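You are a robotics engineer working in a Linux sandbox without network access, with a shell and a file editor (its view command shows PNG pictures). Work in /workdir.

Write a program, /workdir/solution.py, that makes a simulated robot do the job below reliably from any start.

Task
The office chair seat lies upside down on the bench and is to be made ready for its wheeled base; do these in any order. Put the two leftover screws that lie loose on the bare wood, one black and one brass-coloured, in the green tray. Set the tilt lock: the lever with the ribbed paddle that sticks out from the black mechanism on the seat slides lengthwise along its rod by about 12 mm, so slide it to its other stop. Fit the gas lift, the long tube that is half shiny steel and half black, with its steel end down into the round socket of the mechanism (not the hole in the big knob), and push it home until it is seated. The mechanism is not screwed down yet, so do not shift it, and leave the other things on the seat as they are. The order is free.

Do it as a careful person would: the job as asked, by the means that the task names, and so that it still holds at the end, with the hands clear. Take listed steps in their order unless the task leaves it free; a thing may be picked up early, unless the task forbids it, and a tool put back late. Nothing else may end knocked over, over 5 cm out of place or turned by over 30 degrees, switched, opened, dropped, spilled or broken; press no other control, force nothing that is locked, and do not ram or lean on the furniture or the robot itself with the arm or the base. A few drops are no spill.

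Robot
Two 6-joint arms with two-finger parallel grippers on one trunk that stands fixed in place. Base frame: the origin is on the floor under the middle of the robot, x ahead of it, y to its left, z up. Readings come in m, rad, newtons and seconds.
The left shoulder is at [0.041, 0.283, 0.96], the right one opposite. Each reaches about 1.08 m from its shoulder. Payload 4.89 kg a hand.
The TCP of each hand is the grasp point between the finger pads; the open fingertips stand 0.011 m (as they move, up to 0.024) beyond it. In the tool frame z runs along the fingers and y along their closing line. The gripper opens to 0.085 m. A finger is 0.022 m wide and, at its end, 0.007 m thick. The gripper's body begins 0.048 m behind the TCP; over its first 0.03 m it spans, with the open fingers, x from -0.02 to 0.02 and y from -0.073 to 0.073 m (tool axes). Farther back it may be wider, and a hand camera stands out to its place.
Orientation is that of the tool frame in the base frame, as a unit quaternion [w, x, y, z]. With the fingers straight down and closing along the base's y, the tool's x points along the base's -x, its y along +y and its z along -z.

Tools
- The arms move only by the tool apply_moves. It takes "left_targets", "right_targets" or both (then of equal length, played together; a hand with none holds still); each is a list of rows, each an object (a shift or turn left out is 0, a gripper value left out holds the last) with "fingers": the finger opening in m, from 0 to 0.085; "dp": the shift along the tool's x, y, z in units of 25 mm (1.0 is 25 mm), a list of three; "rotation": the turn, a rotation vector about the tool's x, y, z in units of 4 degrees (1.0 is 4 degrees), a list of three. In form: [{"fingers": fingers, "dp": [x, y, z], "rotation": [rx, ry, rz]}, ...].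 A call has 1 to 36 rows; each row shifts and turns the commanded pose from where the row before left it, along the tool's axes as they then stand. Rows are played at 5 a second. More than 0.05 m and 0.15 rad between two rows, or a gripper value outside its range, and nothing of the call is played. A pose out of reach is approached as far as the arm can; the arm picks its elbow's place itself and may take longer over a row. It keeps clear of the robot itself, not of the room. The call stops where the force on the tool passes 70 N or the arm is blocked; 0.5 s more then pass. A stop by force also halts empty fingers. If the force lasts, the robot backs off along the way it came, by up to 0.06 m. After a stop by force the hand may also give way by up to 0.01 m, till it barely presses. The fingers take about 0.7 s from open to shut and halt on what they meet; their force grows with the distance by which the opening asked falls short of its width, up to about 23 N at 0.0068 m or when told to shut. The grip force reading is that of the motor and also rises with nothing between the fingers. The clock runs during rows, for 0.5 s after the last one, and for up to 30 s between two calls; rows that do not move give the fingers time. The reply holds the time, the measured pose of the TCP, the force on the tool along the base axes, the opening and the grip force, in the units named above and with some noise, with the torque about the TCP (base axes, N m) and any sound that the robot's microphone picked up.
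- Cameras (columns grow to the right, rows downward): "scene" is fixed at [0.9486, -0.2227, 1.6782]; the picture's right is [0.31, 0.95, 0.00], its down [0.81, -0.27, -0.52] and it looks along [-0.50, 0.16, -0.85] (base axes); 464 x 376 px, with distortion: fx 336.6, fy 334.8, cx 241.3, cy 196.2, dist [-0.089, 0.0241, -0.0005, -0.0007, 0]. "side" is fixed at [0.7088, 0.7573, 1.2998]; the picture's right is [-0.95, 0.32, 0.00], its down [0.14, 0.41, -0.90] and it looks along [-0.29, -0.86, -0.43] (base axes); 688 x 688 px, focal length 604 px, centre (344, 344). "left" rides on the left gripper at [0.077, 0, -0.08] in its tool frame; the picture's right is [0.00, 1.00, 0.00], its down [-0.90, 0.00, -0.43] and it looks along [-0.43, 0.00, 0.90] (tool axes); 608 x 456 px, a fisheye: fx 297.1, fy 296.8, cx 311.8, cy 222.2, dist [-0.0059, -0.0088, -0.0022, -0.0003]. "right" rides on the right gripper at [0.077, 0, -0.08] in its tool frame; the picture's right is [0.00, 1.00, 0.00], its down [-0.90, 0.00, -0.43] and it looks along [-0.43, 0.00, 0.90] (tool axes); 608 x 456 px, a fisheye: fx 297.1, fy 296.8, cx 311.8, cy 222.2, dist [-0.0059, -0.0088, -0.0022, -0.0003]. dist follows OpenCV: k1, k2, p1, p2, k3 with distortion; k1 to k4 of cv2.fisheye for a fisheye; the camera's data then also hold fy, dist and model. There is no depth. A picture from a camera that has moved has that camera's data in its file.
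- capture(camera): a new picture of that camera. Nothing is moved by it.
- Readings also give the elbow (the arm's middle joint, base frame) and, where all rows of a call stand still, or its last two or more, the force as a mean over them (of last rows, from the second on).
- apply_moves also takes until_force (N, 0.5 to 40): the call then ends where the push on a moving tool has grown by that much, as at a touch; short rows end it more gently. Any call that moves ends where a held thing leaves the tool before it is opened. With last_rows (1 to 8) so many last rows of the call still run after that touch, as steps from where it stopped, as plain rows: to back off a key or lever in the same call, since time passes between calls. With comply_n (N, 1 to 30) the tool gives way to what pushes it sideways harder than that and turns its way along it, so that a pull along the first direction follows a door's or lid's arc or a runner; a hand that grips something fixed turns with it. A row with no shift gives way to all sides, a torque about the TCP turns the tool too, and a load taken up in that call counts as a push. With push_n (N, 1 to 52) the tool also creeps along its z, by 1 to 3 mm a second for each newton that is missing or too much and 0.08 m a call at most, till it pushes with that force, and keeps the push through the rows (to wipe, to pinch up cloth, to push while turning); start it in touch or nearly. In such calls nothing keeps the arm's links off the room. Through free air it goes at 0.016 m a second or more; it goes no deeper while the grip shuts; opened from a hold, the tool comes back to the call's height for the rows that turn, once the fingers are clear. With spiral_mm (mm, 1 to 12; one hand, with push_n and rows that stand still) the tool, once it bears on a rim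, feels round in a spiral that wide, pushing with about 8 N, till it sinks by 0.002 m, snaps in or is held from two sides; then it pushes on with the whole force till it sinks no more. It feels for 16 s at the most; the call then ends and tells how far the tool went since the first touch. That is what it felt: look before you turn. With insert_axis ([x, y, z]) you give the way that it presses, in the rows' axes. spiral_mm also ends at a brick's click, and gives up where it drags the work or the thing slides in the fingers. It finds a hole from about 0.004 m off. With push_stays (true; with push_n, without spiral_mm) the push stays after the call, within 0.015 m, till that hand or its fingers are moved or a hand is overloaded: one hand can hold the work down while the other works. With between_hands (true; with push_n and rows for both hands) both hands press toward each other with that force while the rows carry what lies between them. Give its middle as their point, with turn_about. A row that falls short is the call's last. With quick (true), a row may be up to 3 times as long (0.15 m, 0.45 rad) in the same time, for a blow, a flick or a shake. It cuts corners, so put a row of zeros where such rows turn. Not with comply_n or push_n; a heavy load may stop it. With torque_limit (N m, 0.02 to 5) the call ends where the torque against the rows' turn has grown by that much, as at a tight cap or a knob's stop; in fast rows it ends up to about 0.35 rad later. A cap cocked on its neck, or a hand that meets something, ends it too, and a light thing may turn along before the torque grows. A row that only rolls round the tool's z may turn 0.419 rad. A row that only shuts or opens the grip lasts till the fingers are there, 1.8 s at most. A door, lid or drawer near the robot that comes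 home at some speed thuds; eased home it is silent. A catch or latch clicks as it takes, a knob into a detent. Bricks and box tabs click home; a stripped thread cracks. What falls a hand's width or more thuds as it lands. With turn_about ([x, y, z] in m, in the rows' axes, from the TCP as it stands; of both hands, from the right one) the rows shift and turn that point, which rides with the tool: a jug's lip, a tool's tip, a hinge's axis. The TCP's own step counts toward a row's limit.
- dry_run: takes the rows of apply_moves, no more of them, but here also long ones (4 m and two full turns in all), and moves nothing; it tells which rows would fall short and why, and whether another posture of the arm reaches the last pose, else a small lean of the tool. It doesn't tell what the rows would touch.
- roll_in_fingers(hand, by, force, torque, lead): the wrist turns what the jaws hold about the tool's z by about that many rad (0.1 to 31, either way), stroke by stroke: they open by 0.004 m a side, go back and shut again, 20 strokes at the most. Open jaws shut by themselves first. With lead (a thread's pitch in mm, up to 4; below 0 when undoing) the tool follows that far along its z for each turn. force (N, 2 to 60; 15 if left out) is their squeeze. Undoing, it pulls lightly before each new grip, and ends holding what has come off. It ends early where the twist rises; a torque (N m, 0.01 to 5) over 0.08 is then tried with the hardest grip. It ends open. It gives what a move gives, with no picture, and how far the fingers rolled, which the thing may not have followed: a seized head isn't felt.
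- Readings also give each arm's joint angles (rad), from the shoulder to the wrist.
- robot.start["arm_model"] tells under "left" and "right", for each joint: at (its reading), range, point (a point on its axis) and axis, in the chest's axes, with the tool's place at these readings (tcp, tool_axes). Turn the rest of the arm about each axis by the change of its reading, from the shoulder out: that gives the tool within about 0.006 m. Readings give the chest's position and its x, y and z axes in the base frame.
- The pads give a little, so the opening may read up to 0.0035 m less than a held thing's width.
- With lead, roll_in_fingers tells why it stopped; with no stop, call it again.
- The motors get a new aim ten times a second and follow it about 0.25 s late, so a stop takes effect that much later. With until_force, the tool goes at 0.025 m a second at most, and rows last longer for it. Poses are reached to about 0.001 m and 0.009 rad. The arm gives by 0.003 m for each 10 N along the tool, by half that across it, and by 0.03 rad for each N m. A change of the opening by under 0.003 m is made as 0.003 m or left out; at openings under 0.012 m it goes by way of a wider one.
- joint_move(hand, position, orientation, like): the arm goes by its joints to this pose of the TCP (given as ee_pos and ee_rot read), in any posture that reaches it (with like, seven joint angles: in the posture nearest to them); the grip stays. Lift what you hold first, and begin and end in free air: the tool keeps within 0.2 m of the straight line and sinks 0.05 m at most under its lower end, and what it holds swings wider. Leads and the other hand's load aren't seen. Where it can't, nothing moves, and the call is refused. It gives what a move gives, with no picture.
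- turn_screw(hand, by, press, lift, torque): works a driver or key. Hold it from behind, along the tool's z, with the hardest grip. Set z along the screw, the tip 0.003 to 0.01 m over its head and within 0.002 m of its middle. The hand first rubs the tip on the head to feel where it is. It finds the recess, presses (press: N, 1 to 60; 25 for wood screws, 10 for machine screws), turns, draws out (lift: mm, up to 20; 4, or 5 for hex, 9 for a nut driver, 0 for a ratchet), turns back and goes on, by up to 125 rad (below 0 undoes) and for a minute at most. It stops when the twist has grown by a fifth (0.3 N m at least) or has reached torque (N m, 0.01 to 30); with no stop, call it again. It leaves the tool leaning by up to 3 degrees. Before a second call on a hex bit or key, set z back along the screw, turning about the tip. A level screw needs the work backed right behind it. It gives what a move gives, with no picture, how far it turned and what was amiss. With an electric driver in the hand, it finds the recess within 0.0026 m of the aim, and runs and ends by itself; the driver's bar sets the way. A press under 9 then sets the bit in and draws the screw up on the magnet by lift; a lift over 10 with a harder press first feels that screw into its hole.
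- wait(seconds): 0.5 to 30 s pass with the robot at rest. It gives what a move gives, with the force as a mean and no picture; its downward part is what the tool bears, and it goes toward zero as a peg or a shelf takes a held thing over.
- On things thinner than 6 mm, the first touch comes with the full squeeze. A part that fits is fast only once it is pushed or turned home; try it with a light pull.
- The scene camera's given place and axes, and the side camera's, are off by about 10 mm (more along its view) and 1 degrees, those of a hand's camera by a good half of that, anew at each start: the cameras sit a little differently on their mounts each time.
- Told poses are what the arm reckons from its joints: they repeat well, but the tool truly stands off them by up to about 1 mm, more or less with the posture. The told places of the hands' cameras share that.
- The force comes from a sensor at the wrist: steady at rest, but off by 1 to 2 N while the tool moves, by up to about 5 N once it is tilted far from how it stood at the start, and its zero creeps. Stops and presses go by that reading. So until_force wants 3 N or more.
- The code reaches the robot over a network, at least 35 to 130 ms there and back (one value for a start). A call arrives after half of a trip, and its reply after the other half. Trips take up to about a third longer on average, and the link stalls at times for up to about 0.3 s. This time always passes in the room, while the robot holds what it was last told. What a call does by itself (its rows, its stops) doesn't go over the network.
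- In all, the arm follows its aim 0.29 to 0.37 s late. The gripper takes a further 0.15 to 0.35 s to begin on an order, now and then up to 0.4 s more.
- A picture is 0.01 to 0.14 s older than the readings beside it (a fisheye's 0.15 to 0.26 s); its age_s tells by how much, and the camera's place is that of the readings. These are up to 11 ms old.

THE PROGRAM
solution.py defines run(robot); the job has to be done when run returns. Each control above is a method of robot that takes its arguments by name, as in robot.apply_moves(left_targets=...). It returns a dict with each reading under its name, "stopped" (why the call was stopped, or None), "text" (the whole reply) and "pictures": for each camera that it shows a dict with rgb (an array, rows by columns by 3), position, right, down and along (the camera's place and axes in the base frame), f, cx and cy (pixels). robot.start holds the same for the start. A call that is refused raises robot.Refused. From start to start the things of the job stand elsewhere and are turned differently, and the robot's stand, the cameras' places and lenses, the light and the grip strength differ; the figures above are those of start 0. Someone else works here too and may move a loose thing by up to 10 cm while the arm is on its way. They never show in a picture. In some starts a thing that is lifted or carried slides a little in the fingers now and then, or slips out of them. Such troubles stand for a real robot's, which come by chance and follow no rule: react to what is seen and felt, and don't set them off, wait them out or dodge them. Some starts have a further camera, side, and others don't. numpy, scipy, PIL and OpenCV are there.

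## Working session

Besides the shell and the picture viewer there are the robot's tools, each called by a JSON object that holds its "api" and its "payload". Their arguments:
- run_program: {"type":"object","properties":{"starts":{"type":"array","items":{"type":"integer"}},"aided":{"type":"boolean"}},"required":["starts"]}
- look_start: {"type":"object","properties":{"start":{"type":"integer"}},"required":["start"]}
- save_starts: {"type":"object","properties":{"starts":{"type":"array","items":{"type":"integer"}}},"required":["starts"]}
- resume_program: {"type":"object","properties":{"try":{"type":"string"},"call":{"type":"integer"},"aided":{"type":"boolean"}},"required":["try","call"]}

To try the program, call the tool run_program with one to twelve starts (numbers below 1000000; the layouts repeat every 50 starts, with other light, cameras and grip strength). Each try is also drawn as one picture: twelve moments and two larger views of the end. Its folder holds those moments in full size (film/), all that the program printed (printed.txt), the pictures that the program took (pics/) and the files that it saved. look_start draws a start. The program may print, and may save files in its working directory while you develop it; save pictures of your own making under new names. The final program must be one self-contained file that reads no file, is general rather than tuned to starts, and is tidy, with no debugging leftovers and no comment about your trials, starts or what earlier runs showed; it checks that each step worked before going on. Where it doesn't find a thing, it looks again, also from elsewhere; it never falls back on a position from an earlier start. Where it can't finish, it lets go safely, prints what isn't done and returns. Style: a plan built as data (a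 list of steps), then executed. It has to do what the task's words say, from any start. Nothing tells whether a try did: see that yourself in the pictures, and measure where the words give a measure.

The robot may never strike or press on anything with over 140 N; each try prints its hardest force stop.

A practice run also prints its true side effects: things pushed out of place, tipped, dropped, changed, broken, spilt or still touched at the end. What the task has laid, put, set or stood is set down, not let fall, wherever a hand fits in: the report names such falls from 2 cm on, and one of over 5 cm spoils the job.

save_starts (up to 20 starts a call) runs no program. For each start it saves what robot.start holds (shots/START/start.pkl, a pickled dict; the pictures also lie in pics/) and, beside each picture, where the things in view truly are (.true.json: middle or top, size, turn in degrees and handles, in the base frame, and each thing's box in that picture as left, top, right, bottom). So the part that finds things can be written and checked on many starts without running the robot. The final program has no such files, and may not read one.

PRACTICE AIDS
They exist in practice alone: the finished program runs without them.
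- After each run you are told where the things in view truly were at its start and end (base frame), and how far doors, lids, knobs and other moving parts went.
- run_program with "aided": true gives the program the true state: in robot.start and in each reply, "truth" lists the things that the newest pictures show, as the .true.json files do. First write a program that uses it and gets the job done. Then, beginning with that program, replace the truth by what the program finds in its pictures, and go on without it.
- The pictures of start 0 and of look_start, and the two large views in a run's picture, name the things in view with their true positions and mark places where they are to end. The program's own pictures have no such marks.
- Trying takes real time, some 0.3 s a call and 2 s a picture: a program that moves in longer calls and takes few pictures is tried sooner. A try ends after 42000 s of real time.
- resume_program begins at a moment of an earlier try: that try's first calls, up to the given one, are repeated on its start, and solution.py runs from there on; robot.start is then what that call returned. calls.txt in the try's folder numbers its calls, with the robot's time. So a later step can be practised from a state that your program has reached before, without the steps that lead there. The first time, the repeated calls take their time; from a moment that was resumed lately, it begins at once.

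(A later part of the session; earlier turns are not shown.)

{"api": "run_program", "payload": {"starts": [24,25,26,27,28,30,31,32,33,34]}}

```text
start 24: the program ran to its end; ended at 270 s after 143 calls; force stops 0; side effects: none; picture: runs/032_start24/film.png
truly, at the start (base frame, m): extra long blackened cross-head screw middle [0.515, 0.015, 0.754], turned -90.0 degrees; green parts tray middle [0.41, 0.005, 0.762], turned 107.0 degrees; brass-coloured cross-head screw middle [0.543, 0.08, 0.764], turned -178.0 degrees; tilt housing middle [0.882, -0.003, 0.856], turned to -0.0 degrees (shut 0.0, open 14.0); scrap of clear wrapping film middle [0.666, -0.175, 0.83], its own corners [[0.646, -0.138, 0.825], [0.636, -0.207, 0.825], [0.685, -0.209, 0.825], [0.694, -0.151, 0.825]], 87% lying open; long cross-head screw middle [0.756, 0.042, 0.829], turned -37.0 degrees; cross-head screw middle [0.715, -0.215, 0.815], turned -90.0 degrees; gas lift middle [0.585, 0.316, 0.775], turned 90.0 degrees; cross-head screw middle [0.754, 0.019, 0.829], turned -62.0 degrees; tilt tension knob middle [0.84, 0.003, 0.911], turned to 360.0 degrees (shut 0.0, open 1080.0); cross-head screw middle [0.765, 0.013, 0.829], turned -78.0 degrees; gas lift sleeve middle [0.729, 0.316, 0.775], turned to 0.0 degrees (shut 0.0, open 360.0); washer middle [0.769, 0.001, 0.826], turned -90.0 degrees; cross-head screw middle [0.859, 0.113, 0.829], turned 62.0 degrees; cross-head screw middle [0.854, 0.092, 0.829], turned 18.0 degrees; gas lift release pin middle [0.436, 0.316, 0.775], slid to -0.0 (shut 0.0, open 0.007)
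truly, at the end (base frame, m): extra long blackened cross-head screw middle [0.404, 0.024, 0.758], turned -93.0 degrees; green parts tray middle [0.41, 0.005, 0.762], turned 107.0 degrees; brass-coloured cross-head screw middle [0.412, -0.016, 0.758], turned -100.0 degrees; tilt lock slide of the height lever middle [0.943, 0.052, 0.861], slid to 0.012 (shut 0.0, open 0.012); tilt housing middle [0.881, -0.003, 0.856], turned to -0.0 degrees (shut 0.0, open 14.0); cross-head screw middle [0.613, 0.65, 0.758], turned -82.0 degrees; cross-head screw middle [0.618, 0.674, 0.758], turned -126.0 degrees; red screw tray middle [0.63, 0.66, 0.762], turned -90.0 degrees; cross-head screw middle [0.613, 0.692, 0.758], turned -114.0 degrees; cross-head screw middle [0.642, 0.668, 0.758], turned 140.0 degrees
truly, parts that move: tilt housing turns from 0 (shut) to 14 (open) degrees: -0 at the start, -0 to -0 on the way, -0 at the end; tilt tension knob turns from 0 (shut) to 1080 (open) degrees: 360 at the start, 360 to 360 on the way, 360 at the end; gas lift sleeve turns from 0 (shut) to 360 (open) degrees: 0 at the start, 0 to 0.1 on the way, 0.1 at the end; gas lift release pin slides from 0 (shut) to 7 (open) mm: -0 at the start, -0 to -0 on the way, -0 at the end; height lever turns from 0 (shut) to 25 (open) degrees: -0 at the start, -0 to -0 on the way, -0 at the end; right bench drawer slides from 0 (shut) to 330 (open) mm: 0 at the start, 0 to 0 on the way, 0 at the end; left front armrest thread slides from 0 (shut) to 0 (open) mm: -0 at the start, -0 to -0 on the way, -0 at the end; front right plate thread slides from 0 (shut) to 0 (open) mm: -0 at the start, -0 to -0 on the way, -0 at the end
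all done

start 25: the program ran to its end; ended at 276 s after 144 calls; force stops 0; side effects: none; picture: runs/032_start25/film.png
truly, at the start (base frame, m): extra long blackened cross-head screw middle [0.465, -0.035, 0.754], turned -90.0 degrees; green parts tray middle [0.341, -0.205, 0.762], turned 40.0 degrees; brass-coloured cross-head screw middle [0.414, 0.198, 0.764], turned 170.0 degrees; tilt housing middle [0.832, -0.053, 0.856], turned to -0.0 degrees (shut 0.0, open 14.0); scrap of clear wrapping film middle [0.616, -0.225, 0.83], its own corners [[0.596, -0.188, 0.825], [0.586, -0.257, 0.825], [0.635, -0.259, 0.825], [0.644, -0.201, 0.825]], 87% lying open; black screwdriver middle [0.693, -0.17, 0.838], turned -147.0 degrees; cross-head screw middle [0.665, -0.265, 0.815], turned -90.0 degrees; tilt tension knob middle [0.79, -0.047, 0.911], turned to 360.0 degrees (shut 0.0, open 1080.0); washer middle [0.719, -0.049, 0.826], turned -90.0 degrees; cross-head screw middle [0.704, -0.031, 0.829], turned -62.0 degrees; cross-head screw middle [0.715, -0.037, 0.829], turned -78.0 degrees; cross-head screw middle [0.799, -0.274, 0.815], turned -90.0 degrees; long cross-head screw middle [0.706, -0.008, 0.829], turned -37.0 degrees; height lever middle [0.874, -0.265, 0.87], turned to -0.0 degrees (shut 0.0, open 25.0); gas lift middle [0.535, 0.266, 0.775], turned 90.0 degrees; cross-head screw middle [0.758, 0.14, 0.815], turned -90.0 degrees
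truly, at the end (base frame, m): extra long blackened cross-head screw middle [0.357, -0.193, 0.758], turned -80.0 degrees; green parts tray middle [0.341, -0.205, 0.762], turned 41.0 degrees; brass-coloured cross-head screw middle [0.336, -0.217, 0.758], turned 140.0 degrees; tilt lock slide of the height lever middle [0.893, 0.003, 0.861], slid to 0.012 (shut 0.0, open 0.012); tilt housing middle [0.832, -0.052, 0.856], turned to -0.0 degrees (shut 0.0, open 14.0); cross-head screw middle [0.574, 0.574, 0.758], turned 174.0 degrees; cross-head screw middle [0.563, 0.6, 0.758], turned -82.0 degrees; cross-head screw middle [0.568, 0.624, 0.758], turned -126.0 degrees; red screw tray middle [0.58, 0.61, 0.762], turned -90.0 degrees; cross-head screw middle [0.601, 0.577, 0.758], turned -54.0 degrees; cross-head screw middle [0.563, 0.642, 0.758], turned -114.0 degrees; cross-head screw middle [0.592, 0.618, 0.758], turned 140.0 degrees; driver bit middle [0.69, 0.612, 0.77], turned to 0.0 degrees (shut 0.0, open 360.0); scrap of clear wrapping film middle [0.615, -0.225, 0.83], its own corners [[0.596, -0.188, 0.825], [0.586, -0.257, 0.825], [0.635, -0.259, 0.825], [0.644, -0.201, 0.825]], 87% lying open; cross-head screw middle [0.665, -0.265, 0.815], turned -90.0 degrees; blue washer tray middle [0.58, 0.77, 0.762], turned -90.0 degrees
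truly, parts that move: tilt housing turns from 0 (shut) to 14 (open) degrees: -0 at the start, -0 to -0 on the way, -0 at the end; tilt tension knob turns from 0 (shut) to 1080 (open) degrees: 360 at the start, 360 to 360 on the way, 360 at the end; height lever turns from 0 (shut) to 25 (open) degrees: -0 at the start, -0 to -0 on the way, -0 at the end; gas lift sleeve turns from 0 (shut) to 360 (open) degrees: 0 at the start, -0.1 to 0 on the way, -0.1 at the end; sliding end of the gas lift slides from 0 (shut) to 85 (open) mm: 0.5 at the start, 0.3 to 1.1 on the way, 1 at the end; left front armrest thread slides from 0 (shut) to 0 (open) mm: -0 at the start, -0 to -0 on the way, -0 at the end; gas lift release pin slides from 0 (shut) to 7 (open) mm: -0 at the start, -0 to -0 on the way, -0 at the end; right bench drawer slides from 0 (shut) to 330 (open) mm: 0 at the start, 0 to 0 on the way, 0 at the end
all done

start 26: the program ran to its end; ended at 289 s after 148 calls; force stops 0; side effects: none; picture: runs/032_start26/film.png
truly, at the start (base frame, m): extra long blackened cross-head screw middle [0.515, -0.035, 0.754], turned -90.0 degrees; green parts tray middle [0.37, -0.09, 0.762], turned -82.0 degrees; brass-coloured cross-head screw middle [0.565, -0.138, 0.764], turned -156.0 degrees; tilt housing middle [0.882, -0.053, 0.856], turned to -0.0 degrees (shut 0.0, open 14.0); scrap of clear wrapping film middle [0.666, -0.225, 0.83], its own corners [[0.646, -0.188, 0.825], [0.636, -0.257, 0.825], [0.685, -0.259, 0.825], [0.694, -0.201, 0.825]], 87% lying open; cross-head screw middle [0.715, -0.265, 0.815], turned -90.0 degrees; gas lift middle [0.585, 0.266, 0.775], turned 90.0 degrees; black screwdriver middle [0.743,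 -0.17, 0.838], turned -147.0 degrees; cross-head screw middle [0.849, -0.274, 0.815], turned -90.0 degrees; long cross-head screw middle [0.756, -0.008, 0.829], turned -37.0 degrees; cross-head screw middle [0.754, -0.031, 0.829], turned -62.0 degrees; cross-head screw middle [0.808, 0.14, 0.815], turned -90.0 degrees; cross-head screw middle [0.765, -0.037, 0.829], turned -78.0 degrees; height lever middle [0.924, -0.265, 0.87], turned to -0.0 degrees (shut 0.0, open 25.0); tilt tension knob middle [0.84, -0.047, 0.911], turned to 360.0 degrees (shut 0.0, open 1080.0); gas lift sleeve middle [0.729, 0.266, 0.775], turned to 0.0 degrees (shut 0.0, open 360.0)
truly, at the end (base frame, m): extra long blackened cross-head screw middle [0.366, -0.072, 0.758], turned -92.0 degrees; green parts tray middle [0.37, -0.09, 0.762], turned -82.0 degrees; brass-coloured cross-head screw middle [0.368, -0.112, 0.758], turned -108.0 degrees; tilt lock slide of the height lever middle [0.943, 0.002, 0.861], slid to 0.012 (shut 0.0, open 0.012); tilt housing middle [0.882, -0.053, 0.856], turned to -0.0 degrees (shut 0.0, open 14.0); cross-head screw middle [0.624, 0.574, 0.758], turned 174.0 degrees; cross-head screw middle [0.613, 0.6, 0.758], turned -82.0 degrees; cross-head screw middle [0.618, 0.624, 0.758], turned -126.0 degrees; red screw tray middle [0.63, 0.61, 0.762], turned -90.0 degrees; cross-head screw middle [0.613, 0.642, 0.758], turned -114.0 degrees; cross-head screw middle [0.651, 0.577, 0.758], turned -54.0 degrees; cross-head screw middle [0.642, 0.618, 0.758], turned 140.0 degrees; driver bit middle [0.74, 0.612, 0.77], turned to 0.0 degrees (shut 0.0, open 360.0); screw-in key middle [0.74, 0.682, 0.791], slid to -0.0 (shut 0.0, open 0.003); scrap of clear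 wrapping film middle [0.665, -0.225, 0.83], its own corners [[0.646, -0.188, 0.825], [0.636, -0.257, 0.825], [0.685, -0.26, 0.825], [0.694, -0.201, 0.825]], 87% lying open; washer middle [0.608, 0.777, 0.755], turned -90.0 degrees
truly, parts that move: tilt housing turns from 0 (shut) to 14 (open) degrees: -0 at the start, -0 to -0 on the way, -0 at the end; height lever turns from 0 (shut) to 25 (open) degrees: -0 at the start, -0 to -0 on the way, -0 at the end; tilt tension knob turns from 0 (shut) to 1080 (open) degrees: 360 at the start, 360 to 360 on the way, 360 at the end; gas lift sleeve turns from 0 (shut) to 360 (open) degrees: 0 at the start, 0 to 0.2 on the way, 0.1 at the end; sliding end of the gas lift slides from 0 (shut) to 85 (open) mm: 0.5 at the start, 0.4 to 1.1 on the way, 0.9 at the end; front right plate thread slides from 0 (shut) to 0 (open) mm: -0 at the start, -0 to -0 on the way, -0 at the end; left front armrest thread slides from 0 (shut) to 0 (open) mm: -0 at the start, -0 to -0 on the way, -0 at the end; gas lift release pin slides from 0 (shut) to 7 (open) mm: -0 at the start, -0 to -0 on the way, -0 at the end
all done

start 27: the program ran to its end; ended at 258 s after 140 calls; force stops 0; side effects: none; picture: runs/032_start27/film.png
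truly, at the start (base frame, m): extra long blackened cross-head screw middle [0.465, -0.035, 0.754], turned -90.0 degrees; green parts tray middle [0.43, -0.152, 0.762], turned -71.0 degrees; brass-coloured cross-head screw middle [0.398, -0.036, 0.764], turned -124.0 degrees; tilt housing middle [0.832, -0.053, 0.856], turned to -0.0 degrees (shut 0.0, open 14.0); scrap of clear wrapping film middle [0.616, -0.225, 0.83], its own corners [[0.596, -0.188, 0.825], [0.586, -0.257, 0.825], [0.635, -0.259, 0.825], [0.644, -0.201, 0.825]], 87% lying open; long cross-head screw middle [0.706, -0.008, 0.829], turned -37.0 degrees; gas lift middle [0.535, 0.266, 0.775], turned 90.0 degrees; cross-head screw middle [0.704, -0.031, 0.829], turned -62.0 degrees; cross-head screw middle [0.758, 0.14, 0.815], turned -90.0 degrees; tilt tension knob middle [0.79, -0.047, 0.911], turned to 360.0 degrees (shut 0.0, open 1080.0); cross-head screw middle [0.665, -0.265, 0.815], turned -90.0 degrees; cross-head screw middle [0.715, -0.037, 0.829], turned -78.0 degrees; washer middle [0.719, -0.049, 0.826], turned -90.0 degrees; black screwdriver middle [0.693, -0.17, 0.838], turned -147.0 degrees; gas lift sleeve middle [0.679, 0.266, 0.775], turned to 0.0 degrees (shut 0.0, open 360.0); cross-head screw middle [0.809, 0.063, 0.829], turned 62.0 degrees
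truly, at the end (base frame, m): extra long blackened cross-head screw middle [0.425, -0.134, 0.758], turned -93.0 degrees; green parts tray middle [0.43, -0.152, 0.762], turned -71.0 degrees; brass-coloured cross-head screw middle [0.433, -0.174, 0.759], turned -77.0 degrees; tilt housing middle [0.832, -0.053, 0.856], turned to -0.0 degrees (shut 0.0, open 14.0); red screw tray middle [0.58, 0.61, 0.762], turned -90.0 degrees; driver bit middle [0.69, 0.612, 0.77], turned to 0.0 degrees (shut 0.0, open 360.0); scrap of clear wrapping film middle [0.616, -0.225, 0.83], its own corners [[0.596, -0.188, 0.825], [0.586, -0.257, 0.825], [0.635, -0.26, 0.825], [0.644, -0.201, 0.825]], 87% lying open; cross-head screw middle [0.665, -0.265, 0.815], turned -90.0 degrees; blue washer tray middle [0.58, 0.77, 0.762], turned -90.0 degrees; cordless screwdriver middle [0.69, 0.725, 0.77], turned 180.0 degrees
truly, parts that move: tilt housing turns from 0 (shut) to 14 (open) degrees: -0 at the start, -0 to -0 on the way, -0 at the end; tilt tension knob turns from 0 (shut) to 1080 (open) degrees: 360 at the start, 360 to 360 on the way, 360 at the end; gas lift sleeve turns from 0 (shut) to 360 (open) degrees: 0 at the start, 0 to 0.1 on the way, -0 at the end; sliding end of the gas lift slides from 0 (shut) to 85 (open) mm: 0.5 at the start, 0.4 to 1 on the way, 1 at the end; left front armrest thread slides from 0 (shut) to 0 (open) mm: -0 at the start, -0 to -0 on the way, -0 at the end; height lever turns from 0 (shut) to 25 (open) degrees: -0 at the start, -0 to -0 on the way, -0 at the end; gas lift release pin slides from 0 (shut) to 7 (open) mm: -0 at the start, -0 to -0 on the way, -0 at the end; right bench drawer slides from 0 (shut) to 330 (open) mm: 0 at the start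, 0 to 0 on the way, 0 at the end
all done

start 28: the program ran to its end; ended at 335 s after 178 calls; force stops 0; side effects: none; picture: runs/032_start28/film.png
truly, at the start (base frame, m): extra long blackened cross-head screw middle [0.515, -0.085, 0.754], turned -90.0 degrees; green parts tray middle [0.443, -0.282, 0.762], turned -33.0 degrees; brass-coloured cross-head screw middle [0.387, -0.144, 0.764], turned 72.0 degrees; tilt housing middle [0.882, -0.103, 0.856], turned to -0.0 degrees (shut 0.0, open 14.0); scrap of clear wrapping film middle [0.666, -0.275, 0.83], its own corners [[0.646, -0.238, 0.825], [0.636, -0.306, 0.825], [0.685, -0.309, 0.825], [0.694, -0.25, 0.825]], 87% lying open; cross-head screw middle [0.715, -0.315, 0.815], turned -90.0 degrees; gas lift middle [0.585, 0.216, 0.775], turned 90.0 degrees; black screwdriver middle [0.743, -0.22, 0.838], turned -147.0 degrees; gas lift release pin middle [0.436, 0.216, 0.775], slid to -0.0 (shut 0.0, open 0.007); long cross-head screw middle [0.756, -0.058, 0.829], turned -37.0 degrees; cross-head screw middle [0.754, -0.081, 0.829], turned -62.0 degrees; cross-head screw middle [0.808, 0.09, 0.815], turned -90.0 degrees; cross-head screw middle [0.765, -0.087, 0.829], turned -77.0 degrees; tilt tension knob middle [0.84, -0.096, 0.911], turned to 360.0 degrees (shut 0.0, open 1080.0); gas lift sleeve middle [0.729, 0.216, 0.775], turned to 0.0 degrees (shut 0.0, open 360.0); washer middle [0.769, -0.099, 0.826], turned -90.0 degrees
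truly, at the end (base frame, m): extra long blackened cross-head screw middle [0.426, -0.27, 0.758], turned -93.0 degrees; green parts tray middle [0.443, -0.282, 0.762], turned -33.0 degrees; brass-coloured cross-head screw middle [0.469, -0.297, 0.759], turned 55.0 degrees; tilt housing middle [0.882, -0.103, 0.856], turned to -0.0 degrees (shut 0.0, open 14.0); cross-head screw middle [0.613, 0.55, 0.758], turned -82.0 degrees; cross-head screw middle [0.623, 0.525, 0.758], turned 174.0 degrees; red screw tray middle [0.63, 0.56, 0.762], turned -90.0 degrees; cross-head screw middle [0.651, 0.527, 0.758], turned -54.0 degrees; scrap of clear wrapping film middle [0.666, -0.275, 0.83], its own corners [[0.646, -0.238, 0.825], [0.636, -0.306, 0.825], [0.685, -0.309, 0.825], [0.694, -0.25, 0.825]], 87% lying open; driver bit middle [0.74, 0.563, 0.77], turned to 0.0 degrees (shut 0.0, open 360.0)
truly, parts that move: tilt housing turns from 0 (shut) to 14 (open) degrees: -0 at the start, -0 to -0 on the way, -0 at the end; gas lift release pin slides from 0 (shut) to 7 (open) mm: -0 at the start, -0 to -0 on the way, -0 at the end; tilt tension knob turns from 0 (shut) to 1080 (open) degrees: 360 at the start, 360 to 360 on the way, 360 at the end; gas lift sleeve turns from 0 (shut) to 360 (open) degrees: 0 at the start, 0 to 0.1 on the way, 0 at the end; sliding end of the gas lift slides from 0 (shut) to 85 (open) mm: 0.5 at the start, 0.4 to 1.1 on the way, 1 at the end; height lever turns from 0 (shut) to 25 (open) degrees: -0 at the start, -0 to -0 on the way, -0 at the end; tilt lock slide of the height lever slides from 0 (shut) to 12 (open) mm: 0 at the start, 0 to 0 on the way, 0 at the end; front right plate thread slides from 0 (shut) to 0 (open) mm: -0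 at the start, -0 to -0 on the way, -0 at the end
stand the gas lift in the socket: the left hand did not get to [0.79  0.217 0.999] (stopped in row 7 (left hand): the held thing left the tool; the commanded pose is now the measured one)
all done

start 30: the program ran to its end; ended at 286 s after 146 calls; force stops 0; side effects: none; picture: runs/032_start30/film.png
truly, at the start (base frame, m): extra long blackened cross-head screw middle [0.515, -0.035, 0.754], turned -90.0 degrees; green parts tray middle [0.344, -0.144, 0.762], turned -81.0 degrees; brass-coloured cross-head screw middle [0.427, 0.163, 0.764], turned 17.0 degrees; tilt housing middle [0.882, -0.053, 0.856], turned to -0.0 degrees (shut 0.0, open 14.0); scrap of clear wrapping film middle [0.666, -0.225, 0.83], its own corners [[0.646, -0.188, 0.825], [0.636, -0.257, 0.825], [0.685, -0.259, 0.825], [0.694, -0.201, 0.825]], 87% lying open; cross-head screw middle [0.715, -0.265, 0.815], turned -90.0 degrees; gas lift middle [0.585, 0.266, 0.775], turned 90.0 degrees; black screwdriver middle [0.743, -0.17, 0.838], turned -147.0 degrees; gas lift release pin middle [0.436, 0.266, 0.775], slid to -0.0 (shut 0.0, open 0.007); cross-head screw middle [0.849, -0.274, 0.815], turned -90.0 degrees; long cross-head screw middle [0.756, -0.008, 0.829], turned -37.0 degrees; height lever middle [0.924, -0.265, 0.87], turned to -0.0 degrees (shut 0.0, open 25.0); cross-head screw middle [0.754, -0.031, 0.829], turned -62.0 degrees; cross-head screw middle [0.808, 0.14, 0.815], turned -90.0 degrees; gas lift sleeve middle [0.729, 0.266, 0.775], turned to 0.0 degrees (shut 0.0, open 360.0); tilt tension knob middle [0.84, -0.047, 0.911], turned to 360.0 degrees (shut 0.0, open 1080.0)
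truly, at the end (base frame, m): extra long blackened cross-head screw middle [0.339, -0.126, 0.758], turned -92.0 degrees; green parts tray middle [0.344, -0.144, 0.762], turned -81.0 degrees; brass-coloured cross-head screw middle [0.353, -0.161, 0.758], turned -47.0 degrees; tilt housing middle [0.882, -0.052, 0.856], turned to -0.0 degrees (shut 0.0, open 14.0); red screw tray middle [0.63, 0.61, 0.762], turned -90.0 degrees; driver bit middle [0.74, 0.612, 0.77], turned to 0.0 degrees (shut 0.0, open 360.0); scrap of clear wrapping film middle [0.665, -0.225, 0.83], its own corners [[0.646, -0.188, 0.825], [0.636, -0.256, 0.825], [0.685, -0.259, 0.825], [0.694, -0.2, 0.825]], 87% lying open; blue washer tray middle [0.63, 0.77, 0.762], turned -90.0 degrees
truly, parts that move: tilt housing turns from 0 (shut) to 14 (open) degrees: -0 at the start, -0 to -0 on the way, -0 at the end; gas lift release pin slides from 0 (shut) to 7 (open) mm: -0 at the start, -0 to -0 on the way, -0 at the end; height lever turns from 0 (shut) to 25 (open) degrees: -0 at the start, -0 to -0 on the way, -0 at the end; gas lift sleeve turns from 0 (shut) to 360 (open) degrees: 0 at the start, -0.4 to 0 on the way, -0.4 at the end; tilt tension knob turns from 0 (shut) to 1080 (open) degrees: 360 at the start, 360 to 360 on the way, 360 at the end; sliding end of the gas lift slides from 0 (shut) to 85 (open) mm: 0.5 at the start, 0.3 to 1.1 on the way, 1 at the end; left front armrest thread slides from 0 (shut) to 0 (open) mm: -0 at the start, -0 to -0 on the way, -0 at the end; right bench drawer slides from 0 (shut) to 330 (open) mm: 0 at the start, 0 to 0 on the way, 0 at the end
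all done

start 31: the program ran to its end; ended at 261 s after 141 calls; force stops 0; side effects: none; picture: runs/032_start31/film.png
truly, at the start (base frame, m): extra long blackened cross-head screw middle [0.415, -0.035, 0.754], turned -90.0 degrees; green parts tray middle [0.287, -0.149, 0.762], turned 65.0 degrees; brass-coloured cross-head screw middle [0.317, -0.035, 0.764], turned 137.0 degrees; tilt housing middle [0.782, -0.053, 0.856], turned to -0.0 degrees (shut 0.0, open 14.0); scrap of clear wrapping film middle [0.566, -0.225, 0.83], its own corners [[0.546, -0.188, 0.825], [0.536, -0.257, 0.825], [0.585, -0.259, 0.825], [0.594, -0.201, 0.825]], 87% lying open; cross-head screw middle [0.615, -0.265, 0.815], turned -90.0 degrees; tilt tension knob middle [0.74, -0.047, 0.911], turned to 360.0 degrees (shut 0.0, open 1080.0); long cross-head screw middle [0.656, -0.008, 0.829], turned -37.0 degrees; black screwdriver middle [0.643, -0.17, 0.838], turned -147.0 degrees; cross-head screw middle [0.654, -0.031, 0.829], turned -62.0 degrees; cross-head screw middle [0.708, 0.14, 0.815], turned -90.0 degrees; cross-head screw middle [0.665, -0.037, 0.829], turned -78.0 degrees; cross-head screw middle [0.749, -0.274, 0.815], turned -90.0 degrees; height lever middle [0.824, -0.265, 0.87], turned to -0.0 degrees (shut 0.0, open 25.0); washer middle [0.669, -0.049, 0.826], turned -90.0 degrees; cross-head screw middle [0.759, 0.063, 0.829], turned 62.0 degrees
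truly, at the end (base frame, m): extra long blackened cross-head screw middle [0.295, -0.132, 0.758], turned -93.0 degrees; green parts tray middle [0.287, -0.149, 0.762], turned 65.0 degrees; brass-coloured cross-head screw middle [0.285, -0.17, 0.759], turned 77.0 degrees; tilt lock slide of the height lever middle [0.843, 0.002, 0.861], slid to 0.012 (shut 0.0, open 0.012); tilt housing middle [0.782, -0.052, 0.856], turned to -0.0 degrees (shut 0.0, open 14.0); red screw tray middle [0.53, 0.61, 0.762], turned -90.0 degrees; driver bit middle [0.64, 0.612, 0.77], turned to 0.0 degrees (shut 0.0, open 360.0); screw-in key middle [0.64, 0.682, 0.791], slid to -0.0 (shut 0.0, open 0.003); cross-head screw middle [0.615, -0.265, 0.815], turned -90.0 degrees; scrap of clear wrapping film middle [0.566, -0.225, 0.83], its own corners [[0.546, -0.188, 0.825], [0.536, -0.257, 0.825], [0.585, -0.259, 0.825], [0.594, -0.201, 0.825]], 86% lying open; blue washer tray middle [0.53, 0.77, 0.762], turned -90.0 degrees; cordless screwdriver middle [0.64, 0.725, 0.77], turned 180.0 degrees
truly, parts that move: tilt housing turns from 0 (shut) to 14 (open) degrees: -0 at the start, -0 to -0 on the way, -0 at the end; tilt tension knob turns from 0 (shut) to 1080 (open) degrees: 360 at the start, 360 to 360 on the way, 360 at the end; height lever turns from 0 (shut) to 25 (open) degrees: -0 at the start, -0 to -0 on the way, -0 at the end; gas lift sleeve turns from 0 (shut) to 360 (open) degrees: 0 at the start, -0.3 to 0 on the way, -0.3 at the end; left front armrest thread slides from 0 (shut) to 0 (open) mm: -0 at the start, -0 to -0 on the way, -0 at the end; right rear armrest thread slides from 0 (shut) to 0 (open) mm: -0 at the start, -0 to -0 on the way, -0 at the end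; tilt lock slide of the height lever slides from 0 (shut) to 12 (open) mm: 0 at the start, 0 to 12 on the way, 12 at the end; gas lift release pin slides from 0 (shut) to 7 (open) mm: -0 at the start, -0 to -0 on the way, -0 at the end
all done

start 32: the program ran to its end; ended at 267 s after 146 calls; force stops 0; side effects: none; picture: runs/032_start32/film.png
truly, at the start (base frame, m): extra long blackened cross-head screw middle [0.415, -0.035, 0.754], turned -90.0 degrees; green parts tray middle [0.3, -0.215, 0.762], turned -153.0 degrees; brass-coloured cross-head screw middle [0.391, 0.05, 0.764], turned -95.0 degrees; tilt housing middle [0.782, -0.053, 0.856], turned to -0.0 degrees (shut 0.0, open 14.0); gas lift middle [0.485, 0.266, 0.775], turned 90.0 degrees; cross-head screw middle [0.708, 0.14, 0.815], turned -90.0 degrees; gas lift sleeve middle [0.629, 0.266, 0.775], turned to 0.0 degrees (shut 0.0, open 360.0); long cross-head screw middle [0.656, -0.008, 0.829], turned -37.0 degrees; sliding end of the gas lift middle [0.68, 0.266, 0.775], slid to 0.0005 (shut 0.0, open 0.085); scrap of clear wrapping film middle [0.566, -0.225, 0.83], its own corners [[0.546, -0.188, 0.825], [0.536, -0.256, 0.825], [0.585, -0.259, 0.825], [0.594, -0.2, 0.825]], 87% lying open; cross-head screw middle [0.654, -0.031, 0.829], turned -62.0 degrees; tilt tension knob middle [0.74, -0.046, 0.911], turned to 360.0 degrees (shut 0.0, open 1080.0); cross-head screw middle [0.759, 0.063, 0.829], turned 62.0 degrees; cross-head screw middle [0.665, -0.037, 0.829], turned -77.0 degrees; cross-head screw middle [0.754, 0.042, 0.829], turned 18.0 degrees; cross-head screw middle [0.615, -0.265, 0.815], turned -90.0 degrees
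truly, at the end (base frame, m): extra long blackened cross-head screw middle [0.322, -0.21, 0.758], turned -65.0 degrees; green parts tray middle [0.3, -0.215, 0.762], turned -153.0 degrees; brass-coloured cross-head screw middle [0.282, -0.224, 0.759], turned -84.0 degrees; tilt lock slide of the height lever middle [0.843, 0.002, 0.861], slid to 0.012 (shut 0.0, open 0.012); tilt housing middle [0.782, -0.053, 0.856], turned to -0.0 degrees (shut 0.0, open 14.0); cross-head screw middle [0.523, 0.575, 0.758], turned 174.0 degrees; cross-head screw middle [0.513, 0.6, 0.758], turned -82.0 degrees; cross-head screw middle [0.551, 0.577, 0.758], turned -54.0 degrees; cross-head screw middle [0.518, 0.624, 0.758], turned -126.0 degrees; red screw tray middle [0.53, 0.61, 0.762], turned -90.0 degrees; cross-head screw middle [0.542, 0.619, 0.758], turned 140.0 degrees; driver bit middle [0.64, 0.613, 0.77], turned to 0.0 degrees (shut 0.0, open 360.0); cross-head screw middle [0.615, -0.265, 0.815], turned -90.0 degrees; scrap of clear wrapping film middle [0.565, -0.225, 0.83], its own corners [[0.546, -0.188, 0.825], [0.535, -0.256, 0.825], [0.585, -0.259, 0.825], [0.594, -0.2, 0.825]], 87% lying open
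truly, parts that move: tilt housing turns from 0 (shut) to 14 (open) degrees: -0 at the start, -0 to -0 on the way, -0 at the end; gas lift sleeve turns from 0 (shut) to 360 (open) degrees: 0 at the start, 0 to 0.2 on the way, 0.1 at the end; sliding end of the gas lift slides from 0 (shut) to 85 (open) mm: 0.5 at the start, 0.3 to 1 on the way, 1 at the end; tilt tension knob turns from 0 (shut) to 1080 (open) degrees: 360 at the start, 360 to 360 on the way, 360 at the end; left front armrest thread slides from 0 (shut) to 0 (open) mm: -0 at the start, -0 to -0 on the way, -0 at the end; height lever turns from 0 (shut) to 25 (open) degrees: -0 at the start, -0 to -0 on the way, -0 at the end; tilt lock slide of the height lever slides from 0 (shut) to 12 (open) mm: 0 at the start, 0 to 12 on the way, 12 at the end; right rear armrest thread slides from 0 (shut) to 0 (open) mm: -0 at the start, -0 to -0 on the way, -0 at the end
all done

start 33: the program ran to its end; ended at 278 s after 143 calls; force stops 0; side effects: none; picture: runs/032_start33/film.png
truly, at the start (base frame, m): extra long blackened cross-head screw middle [0.515, -0.085, 0.754], turned -90.0 degrees; green parts tray middle [0.391, -0.025, 0.762], turned 29.0 degrees; brass-coloured cross-head screw middle [0.372, 0.132, 0.764], turned 86.0 degrees; tilt housing middle [0.882, -0.103, 0.856], turned to -0.0 degrees (shut 0.0, open 14.0); scrap of clear wrapping film middle [0.666, -0.275, 0.83], its own corners [[0.646, -0.238, 0.825], [0.636, -0.307, 0.825], [0.685, -0.309, 0.825], [0.694, -0.251, 0.825]], 87% lying open; cross-head screw middle [0.715, -0.315, 0.815], turned -90.0 degrees; black screwdriver middle [0.743, -0.22, 0.838], turned -147.0 degrees; gas lift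 sleeve middle [0.729, 0.216, 0.775], turned to 0.0 degrees (shut 0.0, open 360.0); gas lift middle [0.585, 0.216, 0.775], turned 90.0 degrees; left front armrest thread middle [0.675, 0.1, 0.79], slid to -0.0 (shut 0.0, open 0.0); cross-head screw middle [0.849, -0.324, 0.815], turned -90.0 degrees; cross-head screw middle [0.808, 0.09, 0.815], turned -90.0 degrees; height lever middle [0.924, -0.315, 0.87], turned to -0.0 degrees (shut 0.0, open 25.0); tilt tension knob middle [0.84, -0.097, 0.911], turned to 360.0 degrees (shut 0.0, open 1080.0); washer middle [0.769, -0.099, 0.826], turned -90.0 degrees; gas lift release pin middle [0.436, 0.216, 0.775], slid to -0.0 (shut 0.0, open 0.007)
truly, at the end (base frame, m): extra long blackened cross-head screw middle [0.409, -0.015, 0.758], turned -93.0 degrees; green parts tray middle [0.391, -0.025, 0.762], turned 29.0 degrees; brass-coloured cross-head screw middle [0.369, -0.036, 0.759], turned 106.0 degrees; tilt housing middle [0.881, -0.103, 0.856], turned to -0.0 degrees (shut 0.0, open 14.0); cross-head screw middle [0.618, 0.574, 0.758], turned -126.0 degrees; red screw tray middle [0.63, 0.56, 0.762], turned -90.0 degrees; scrap of clear wrapping film middle [0.666, -0.275, 0.83], its own corners [[0.646, -0.238, 0.825], [0.636, -0.306, 0.825], [0.685, -0.309, 0.825], [0.694, -0.251, 0.825]], 87% lying open; blue washer tray middle [0.63, 0.72, 0.762], turned -90.0 degrees; driver bit middle [0.74, 0.562, 0.77], turned to 0.0 degrees (shut 0.0, open 360.0); cross-head screw middle [0.715, -0.315, 0.815], turned -90.0 degrees
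truly, parts that move: tilt housing turns from 0 (shut) to 14 (open) degrees: -0 at the start, -0 to -0 on the way, -0 at the end; gas lift sleeve turns from 0 (shut) to 360 (open) degrees: 0 at the start, -0.1 to 0.1 on the way, 0.1 at the end; left front armrest thread slides from 0 (shut) to 0 (open) mm: -0 at the start, -0 to -0 on the way, -0 at the end; height lever turns from 0 (shut) to 25 (open) degrees: -0 at the start, -0 to -0 on the way, -0 at the end; tilt tension knob turns from 0 (shut) to 1080 (open) degrees: 360 at the start, 360 to 360 on the way, 360 at the end; gas lift release pin slides from 0 (shut) to 7 (open) mm: -0 at the start, -0 to -0 on the way, -0 at the end; tilt lock slide of the height lever slides from 0 (shut) to 12 (open) mm: 0 at the start, 0 to 0 on the way, 0 at the end; right bench drawer slides from 0 (shut) to 330 (open) mm: 0 at the start, 0 to 0 on the way, 0 at the end
all done

start 34: the program ran to its end; ended at 278 s after 142 calls; force stops 0; side effects: none; picture: runs/032_start34/film.png
truly, at the start (base frame, m): extra long blackened cross-head screw middle [0.515, -0.035, 0.754], turned -90.0 degrees; green parts tray middle [0.34, -0.191, 0.762], turned 108.0 degrees; brass-coloured cross-head screw middle [0.545, -0.081, 0.764], turned 59.0 degrees; tilt housing middle [0.882, -0.053, 0.856], turned to -0.0 degrees (shut 0.0, open 14.0); scrap of clear wrapping film middle [0.666, -0.225, 0.83], its own corners [[0.646, -0.188, 0.825], [0.636, -0.257, 0.825], [0.685, -0.259, 0.825], [0.694, -0.201, 0.825]], 87% lying open; cross-head screw middle [0.715, -0.265, 0.815], turned -90.0 degrees; black screwdriver middle [0.743, -0.17, 0.838], turned -147.0 degrees; cross-head screw middle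 [0.849, -0.274, 0.815], turned -90.0 degrees; gas lift middle [0.585, 0.266, 0.775], turned 90.0 degrees; long cross-head screw middle [0.756, -0.008, 0.829], turned -37.0 degrees; height lever middle [0.924, -0.265, 0.87], turned to -0.0 degrees (shut 0.0, open 25.0); cross-head screw middle [0.754, -0.031, 0.829], turned -62.0 degrees; cross-head screw middle [0.808, 0.14, 0.815], turned -90.0 degrees; cross-head screw middle [0.765, -0.037, 0.829], turned -78.0 degrees; tilt tension knob middle [0.84, -0.047, 0.911], turned to 360.0 degrees (shut 0.0, open 1080.0); washer middle [0.769, -0.049, 0.826], turned -90.0 degrees
truly, at the end (base frame, m): extra long blackened cross-head screw middle [0.334, -0.174, 0.758], turned -83.0 degrees; green parts tray middle [0.34, -0.191, 0.762], turned 108.0 degrees; brass-coloured cross-head screw middle [0.349, -0.203, 0.758], turned -40.0 degrees; tilt housing middle [0.881, -0.053, 0.856], turned to -0.0 degrees (shut 0.0, open 14.0); cross-head screw middle [0.618, 0.624, 0.758], turned -126.0 degrees; red screw tray middle [0.63, 0.61, 0.762], turned -90.0 degrees; driver bit middle [0.74, 0.612, 0.77], turned to 0.0 degrees (shut 0.0, open 360.0); screw-in key middle [0.74, 0.682, 0.791], slid to -0.0 (shut 0.0, open 0.003); scrap of clear wrapping film middle [0.666, -0.225, 0.83], its own corners [[0.646, -0.188, 0.825], [0.636, -0.256, 0.825], [0.685, -0.259, 0.825], [0.694, -0.201, 0.825]], 87% lying open; blue washer tray middle [0.63, 0.77, 0.762], turned -90.0 degrees
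truly, parts that move: tilt housing turns from 0 (shut) to 14 (open) degrees: -0 at the start, -0 to -0 on the way, -0 at the end; height lever turns from 0 (shut) to 25 (open) degrees: -0 at the start, -0 to -0 on the way, -0 at the end; tilt tension knob turns from 0 (shut) to 1080 (open) degrees: 360 at the start, 360 to 360 on the way, 360 at the end; gas lift sleeve turns from 0 (shut) to 360 (open) degrees: 0 at the start, 0 to 0 on the way, 0 at the end; left front armrest thread slides from 0 (shut) to 0 (open) mm: -0 at the start, -0 to -0 on the way, -0 at the end; gas lift release pin slides from 0 (shut) to 7 (open) mm: -0 at the start, -0 to -0 on the way, -0 at the end; right bench drawer slides from 0 (shut) to 330 (open) mm: 0 at the start, 0 to 0 on the way, 0 at the end; tilt lock slide of the height lever slides from 0 (shut) to 12 (open) mm: 0 at the start, 0 to 0 on the way, 0 at the end
all done
```

```bash
cd /workdir && cat src/e_mech.py src/f_scene.py
```

```text
# ---------------------------------------------------------------- finding the mechanism

SOCKET_HEIGHT, SOCKET_RADIUS = 0.128, 0.014
KNOB_HEIGHT, KNOB_HOLE_RADIUS, KNOB_RADIUS, KNOB_TO_SOCKET = 0.204, 0.0106, 0.04, 0.0806
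ROD_RADIUS, HUB_RADIUS = 0.004, 0.0085
HUB_HALFWAY, LEVER_TRAVEL = np.array([0.01, -0.1965, -0.0125]), 0.012
FINE = 0.0002

Sighting = namedtuple("Sighting", "side offset slope score")


def shifted(patch, cells, shear=0.0):
    """The patch as read that many cells (rows, columns) farther on, and by shear more columns for each row."""
    warp = np.float32([[1, shear, cells[1]], [0, 1, cells[0]]])
    return cv2.warpAffine(patch.astype(np.float32), warp, patch.shape[::-1], flags=cv2.INTER_LINEAR | cv2.WARP_INVERSE_MAP)


def hole_score(views, points, radius, gap, contrast):
    """How much each point looks like the middle of a dark round hole."""
    step = points[1, 0, 0] - points[0, 0, 0]
    light, seen = fuse(views, points, "light")
    rays = [heading(angle) / step for angle in range(0, 360, 15)]
    rises = [(shifted(light, ray * (radius + gap)) - shifted(light, ray * (radius - gap)))
             * (shifted(seen, ray * (radius + gap)) * shifted(seen, ray * (radius - gap)) > 0.99) for ray in rays]
    return np.tanh(np.array(rises) / contrast).mean(axis=0)


def find_mechanism(views, region, bench):
    """The middle of the socket's rim and its bearing from the knob, told apart by their sizes and heights."""
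    step = 0.0015
    points = grid(*region, bench + SOCKET_HEIGHT, step)
    socket = hole_score(views, points, SOCKET_RADIUS, 0.0025, 0.25)
    knob = hole_score(views, at_height(points, bench + KNOB_HEIGHT), KNOB_HOLE_RADIUS, 0.0025, 0.25)
    best = Thing(None, 0.0, -1.0)
    for angle in np.arange(-180, 180, 1.0):
        score = (socket + shifted(knob, -heading(angle) * KNOB_TO_SOCKET / step)) / 2
        peak = np.unravel_index(score.argmax(), score.shape)
        if score[peak] > best.score:
            best = Thing(points[peak], angle, score[peak])
    return best


def find_socket(view, near):
    """The middle of the socket's rim as one close view shows it."""
    points = grid(near - 0.03, near + 0.03, near[2], FINE)
    score = hole_score([view], points, SOCKET_RADIUS, 0.0012, 0.8)
    peak = np.unravel_index(score.argmax(), score.shape)
    return Thing(points[peak], 0.0, score[peak])


def edge_strip(view, origin, axis, along, reach):
    """In a strip that faces the camera: its sideways direction, the edges that run along the axis, and those across it."""
    side = unit(np.cross(axis, view.place - origin))
    colour, seen = view.sample(origin + along[:, None, None] * axis + np.arange(-reach, reach, FINE)[:, None] * side)
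    seen = cv2.erode(seen.astype(np.uint8), np.ones((5, 15)))
    lengthwise = np.gradient(cv2.GaussianBlur(colour, (0, 0), 2.0), FINE, axis=1)
    crosswise = np.gradient(cv2.GaussianBlur(colour, (0, 0), 3.0), along, axis=0)
    return side, *(np.tanh(np.linalg.norm(rise, axis=2) / full) * seen for rise, full in ((lengthwise, 400), (crosswise, 150)))


def sight_rod(view, origin, axis, parts, reach, most_slope):
    """How a plain round rod of parts (from, to, radius) lies across the view: its offset at the origin and its slope."""
    along = np.arange(parts[0][0], parts[-1][1], 0.001)
    side, *layers = edge_strip(view, origin, axis, along, reach)
    distance = np.linalg.norm(np.cross(axis, view.place - origin))
    best = Sighting(side, 0.0, 0.0, -1.0)
    for slope in np.arange(-most_slope, most_slope, 0.002):
        straight = [shifted(layer, (0, slope * along[0] / FINE), slope * 0.001 / FINE) for layer in layers]
        score = 0
        for start, end, radius in parts:
            edges, marks = (layer[(along >= start) & (along < end)].mean(axis=0, keepdims=True) for layer in straight)
            cells = radius / np.sqrt(1 - (radius / distance) ** 2) / FINE
            flanks = np.sqrt(shifted(edges, (0, cells)) * shifted(edges, (0, -cells)))
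            score += (flanks - 2 * cv2.blur(marks, (int(cells) * 2 - 5, 1)))[0] / len(parts)
        if score.max() > best.score:
            best = Sighting(side, score.argmax() * FINE - reach, slope, score.max())
    return best


def steel_light(view, origin, axis, along):
    """How light the side of the steel tube that faces the camera looks, at each station along it and across it."""
    side, arc = unit(np.cross(axis, view.place - origin)), np.linspace(-1.0, 1.0, 15)[:, None]
    skin = STEEL_RADIUS * (np.cos(arc) * np.cross(side, axis) + np.sin(arc) * side)
    return view.sample(origin + along[:, None, None] * axis + skin, view.light)[0]


def first_peak(profile):
    start = np.argmax(profile >= 0.5 * profile.max())
    return start + profile[start:start + 13].argmax()


def find_shoulder(view, near, axis):
    """How far along the axis from near the steel of the held lift meets the sleeve, and how plain that is to see."""
    along = np.arange(-0.08, 0.02, 0.0005)
    light = steel_light(view, near, axis, along)
    drop = np.tanh(light[:-8] - light[8:]).mean(axis=1)
    return along[first_peak(drop) + 4], drop.max()


def find_tube(views, tip):
    """The lower end and the axis of the steel tube that hangs about upright with that end near tip."""
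    axis = UP
    for reach, most_slope in ((0.06, 0.2), (0.035, 0.08), (0.022, 0.014)):
        sightings = [sight_rod(view, tip, axis, [(0.025, 0.14, STEEL_RADIUS)], reach, most_slope) for view in views]
        across = np.linalg.pinv([sighting.side for sighting in sightings] + [axis])[:, :-1]
        tip = tip + across @ [sighting.offset for sighting in sightings]
        axis = unit(axis + across @ [sighting.slope for sighting in sightings])
    along = np.arange(-0.04, 0.04, 0.0005)
    drop = 0
    for view in views:
        light = steel_light(view, tip, axis, along)
        drop += np.tanh(light[8:] - light[:-8]).mean(axis=1)
    return tip + axis * along[-4 - 1 - first_peak(drop[::-1])], axis, min(sighting.score for sighting in sightings)


def find_lever(view, mechanism):
    """Where the paddle's hub begins on the rod, and the rod's direction toward the mechanism."""
    axis = heading(mechanism.angle + 90)
    origin = mechanism.at + turn(UP, mechanism.angle) @ HUB_HALFWAY
    sighting = sight_rod(view, origin, axis, [(-0.028, -0.012, HUB_RADIUS), (0.015, 0.08, ROD_RADIUS)], 0.035, 0.14)
    origin, axis = origin + sighting.offset * sighting.side, unit(axis + sighting.slope * sighting.side)
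    along = np.arange(-0.017, 0.017, 0.0004)
    marks = edge_strip(view, origin, axis, along, HUB_RADIUS)[2].mean(axis=1)
    weight = np.maximum(marks - 0.7 * marks.max(), 0)
    return Thing(origin + axis * (weight @ along) / weight.sum(), bearing(axis), min(sighting.score, marks.max() - np.median(marks)))


# ---------------------------------------------------------------- the bench and its free room

WORKSPACE = np.array([0.1, -0.5]), np.array([1.1, 0.52])
CELL = 0.004
SEAT_HEIGHT, CLUTTER_HEIGHT = 0.095, 0.04
BEAM_FRONT, BEAM_TOP = 0.18, 0.88


def around(point, reach):
    return point - reach, point + reach


def filled_hull(mask):
    hull = np.zeros(mask.shape, np.uint8)
    if mask.any():
        cv2.fillConvexPoly(hull, cv2.convexHull(cv2.findNonZero(mask.astype(np.uint8))), 1)
    return hull > 0


def largest_patch(mask):
    labels, _ = ndimage.label(mask)
    return mask & (labels == np.bincount(labels[mask], minlength=1).argmax())


class Scene:
    """Where everything is, as a set of views from all around shows it; what they do not show is None."""

    def __init__(self, views, bench):
        self.bench = bench
        self.cells = grid(*WORKSPACE, bench, CELL)
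        self.tray = self.if_sure(find_tray(views, WORKSPACE, bench), 0.35)
        self.lift = self.if_sure(find_lift(views, WORKSPACE, bench), 0.55)
        self.mechanism = self.if_sure(find_mechanism(views, WORKSPACE, bench), 0.7)
        wood = largest_patch(ndimage.binary_opening(fuse(views, self.cells, "wood")[0] > 0.7, iterations=3))
        wood = ndimage.binary_closing(wood, iterations=3)
        self.seat = self.find_seat(views)
        taken = self.seat | self.under(self.tray, TRAY_SHAPE, 0.004) | self.under(self.lift, LIFT_SHAPE, 0.008)
        self.bare = ndimage.binary_erosion(wood & ~taken, iterations=2)
        self.clutter = ndimage.binary_opening(filled_hull(wood) & ~wood & ~ndimage.binary_dilation(taken, iterations=6), iterations=2)
        region = self.cells[self.bare].min(axis=0), self.cells[self.bare].max(axis=0)
        self.screws = {kind: self.if_sure(find_screw(views, region, bench, kind, 0.0015, self.is_bare), 0.38) for kind in SCREW_LENGTH}

    @staticmethod
    def if_sure(thing, score):
        return thing if thing.score > score else None

    def find_seat(self, views):
        """The cells under the seat: at its widest levels, nearly all views show dull cloth there."""
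        solid = np.zeros(self.cells.shape[:2], bool)
        for level in (0.055, 0.07):
            samples = [view.sample(self.cells + UP * level, view.dull) for view in views]
            solid |= sum(dull * seen for dull, seen in samples) > 0.7 * sum(seen for _, seen in samples)
        core = largest_patch(ndimage.binary_opening(solid & (self.cells[..., 0] > BEAM_FRONT + 0.08), iterations=4))
        return filled_hull(ndimage.binary_dilation(core, iterations=12, mask=solid))

    def under(self, thing, shape, margin=0.0):
        return beside(self.cells, shape, thing.at, thing.angle) < margin if thing else np.zeros(self.cells.shape[:2], bool)

    def index(self, points):
        return np.moveaxis((points - self.cells[0, 0]) / CELL, -1, 0)

    def is_bare(self, points):
        return ndimage.map_coordinates(self.bare, self.index(points)[:2], order=0)

    def room(self, without):
        """A function that tells how far points are from all that stands on the bench, except the named thing."""
        parts = [(self.seat, SEAT_HEIGHT), (self.clutter, CLUTTER_HEIGHT), (self.cells[..., 0] < BEAM_FRONT, BEAM_TOP - self.bench),
                 (self.under(self.tray, TRAY_SHAPE) & ~self.under(self.tray, TRAY_SHAPE, -0.006), TRAY_HEIGHT),
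                 (self.under(self.mechanism, [(-KNOB_TO_SOCKET - KNOB_RADIUS, 0.03, KNOB_RADIUS)]), KNOB_HEIGHT)]
        if without != "lift":
            parts += [(self.under(self.lift, [box]), SLEEVE_RADIUS + box[2]) for box in LIFT_SHAPE]
        for kind, screw in self.screws.items():
            if screw and kind != without:
                half, height = (0.006, SCREW_LENGTH[kind]) if screw.upright else (SCREW_LENGTH[kind] / 2, 0.012)
                parts.append((self.under(screw, [(-half, half, 0.006)]), height))
        heights = np.max([mask * height for mask, height in parts], axis=0)
        distance = ndimage.distance_transform_edt(heights[..., None] <= np.arange(0, 0.25, CELL)) * CELL - CELL / 2
        return lambda points: ndimage.map_coordinates(distance, self.index(points), order=1, mode="nearest")


def hand_points(opening):
    """Points on a gripper with its camera and wrist, in the tool frame."""
    camera = block([0.03, 0.1], [-0.02, 0.02], [-0.135, -0.068])
    plug = block([-0.065, -0.03], [-0.02, 0.02], [-0.15, -0.09])
    wrist = block([-0.04, 0.04], [-0.04, 0.04], [-0.2, -0.11])
    return np.unique(np.vstack([outline(part) for part in gripper_parts(opening) + [camera, plug, wrist]]).round(4), axis=0)


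def clearance(room, points, poses):
    return room(np.vstack([place + points @ rot.T for place, rot in poses])).min()


def lowest(points, rot):
    return (points @ rot[2]).min()


def carry_path(room, points, start, end, floor):
    """A low way from above start to above end that keeps the points clear, if there is one."""
    detours = [0 * UP] + [0.07 * heading(angle) for angle in range(0, 360, 45)]
    for height in (TRAY_HEIGHT + 0.012, 0.065, SEAT_HEIGHT + 0.035):
        z = floor + height - min(lowest(points, start[1]), lowest(points, end[1]))
        first, last = (at_height(start[0], z), start[1]), (at_height(end[0], z), end[1])
        wanted = min(0.008, clearance(room, points, [first, last]) - 0.001)
        paths = [[first, (first[0] + a, first[1]), (last[0] + b, last[1]), last] for a in detours for b in detours]
        paths.sort(key=lambda path: np.linalg.norm(np.diff([place for place, _ in path], axis=0), axis=1).sum())
        for path in paths:
            if clearance(room, points, poses_along(path, 0.015, 0.15)) > wanted:
                return path
    return None
```

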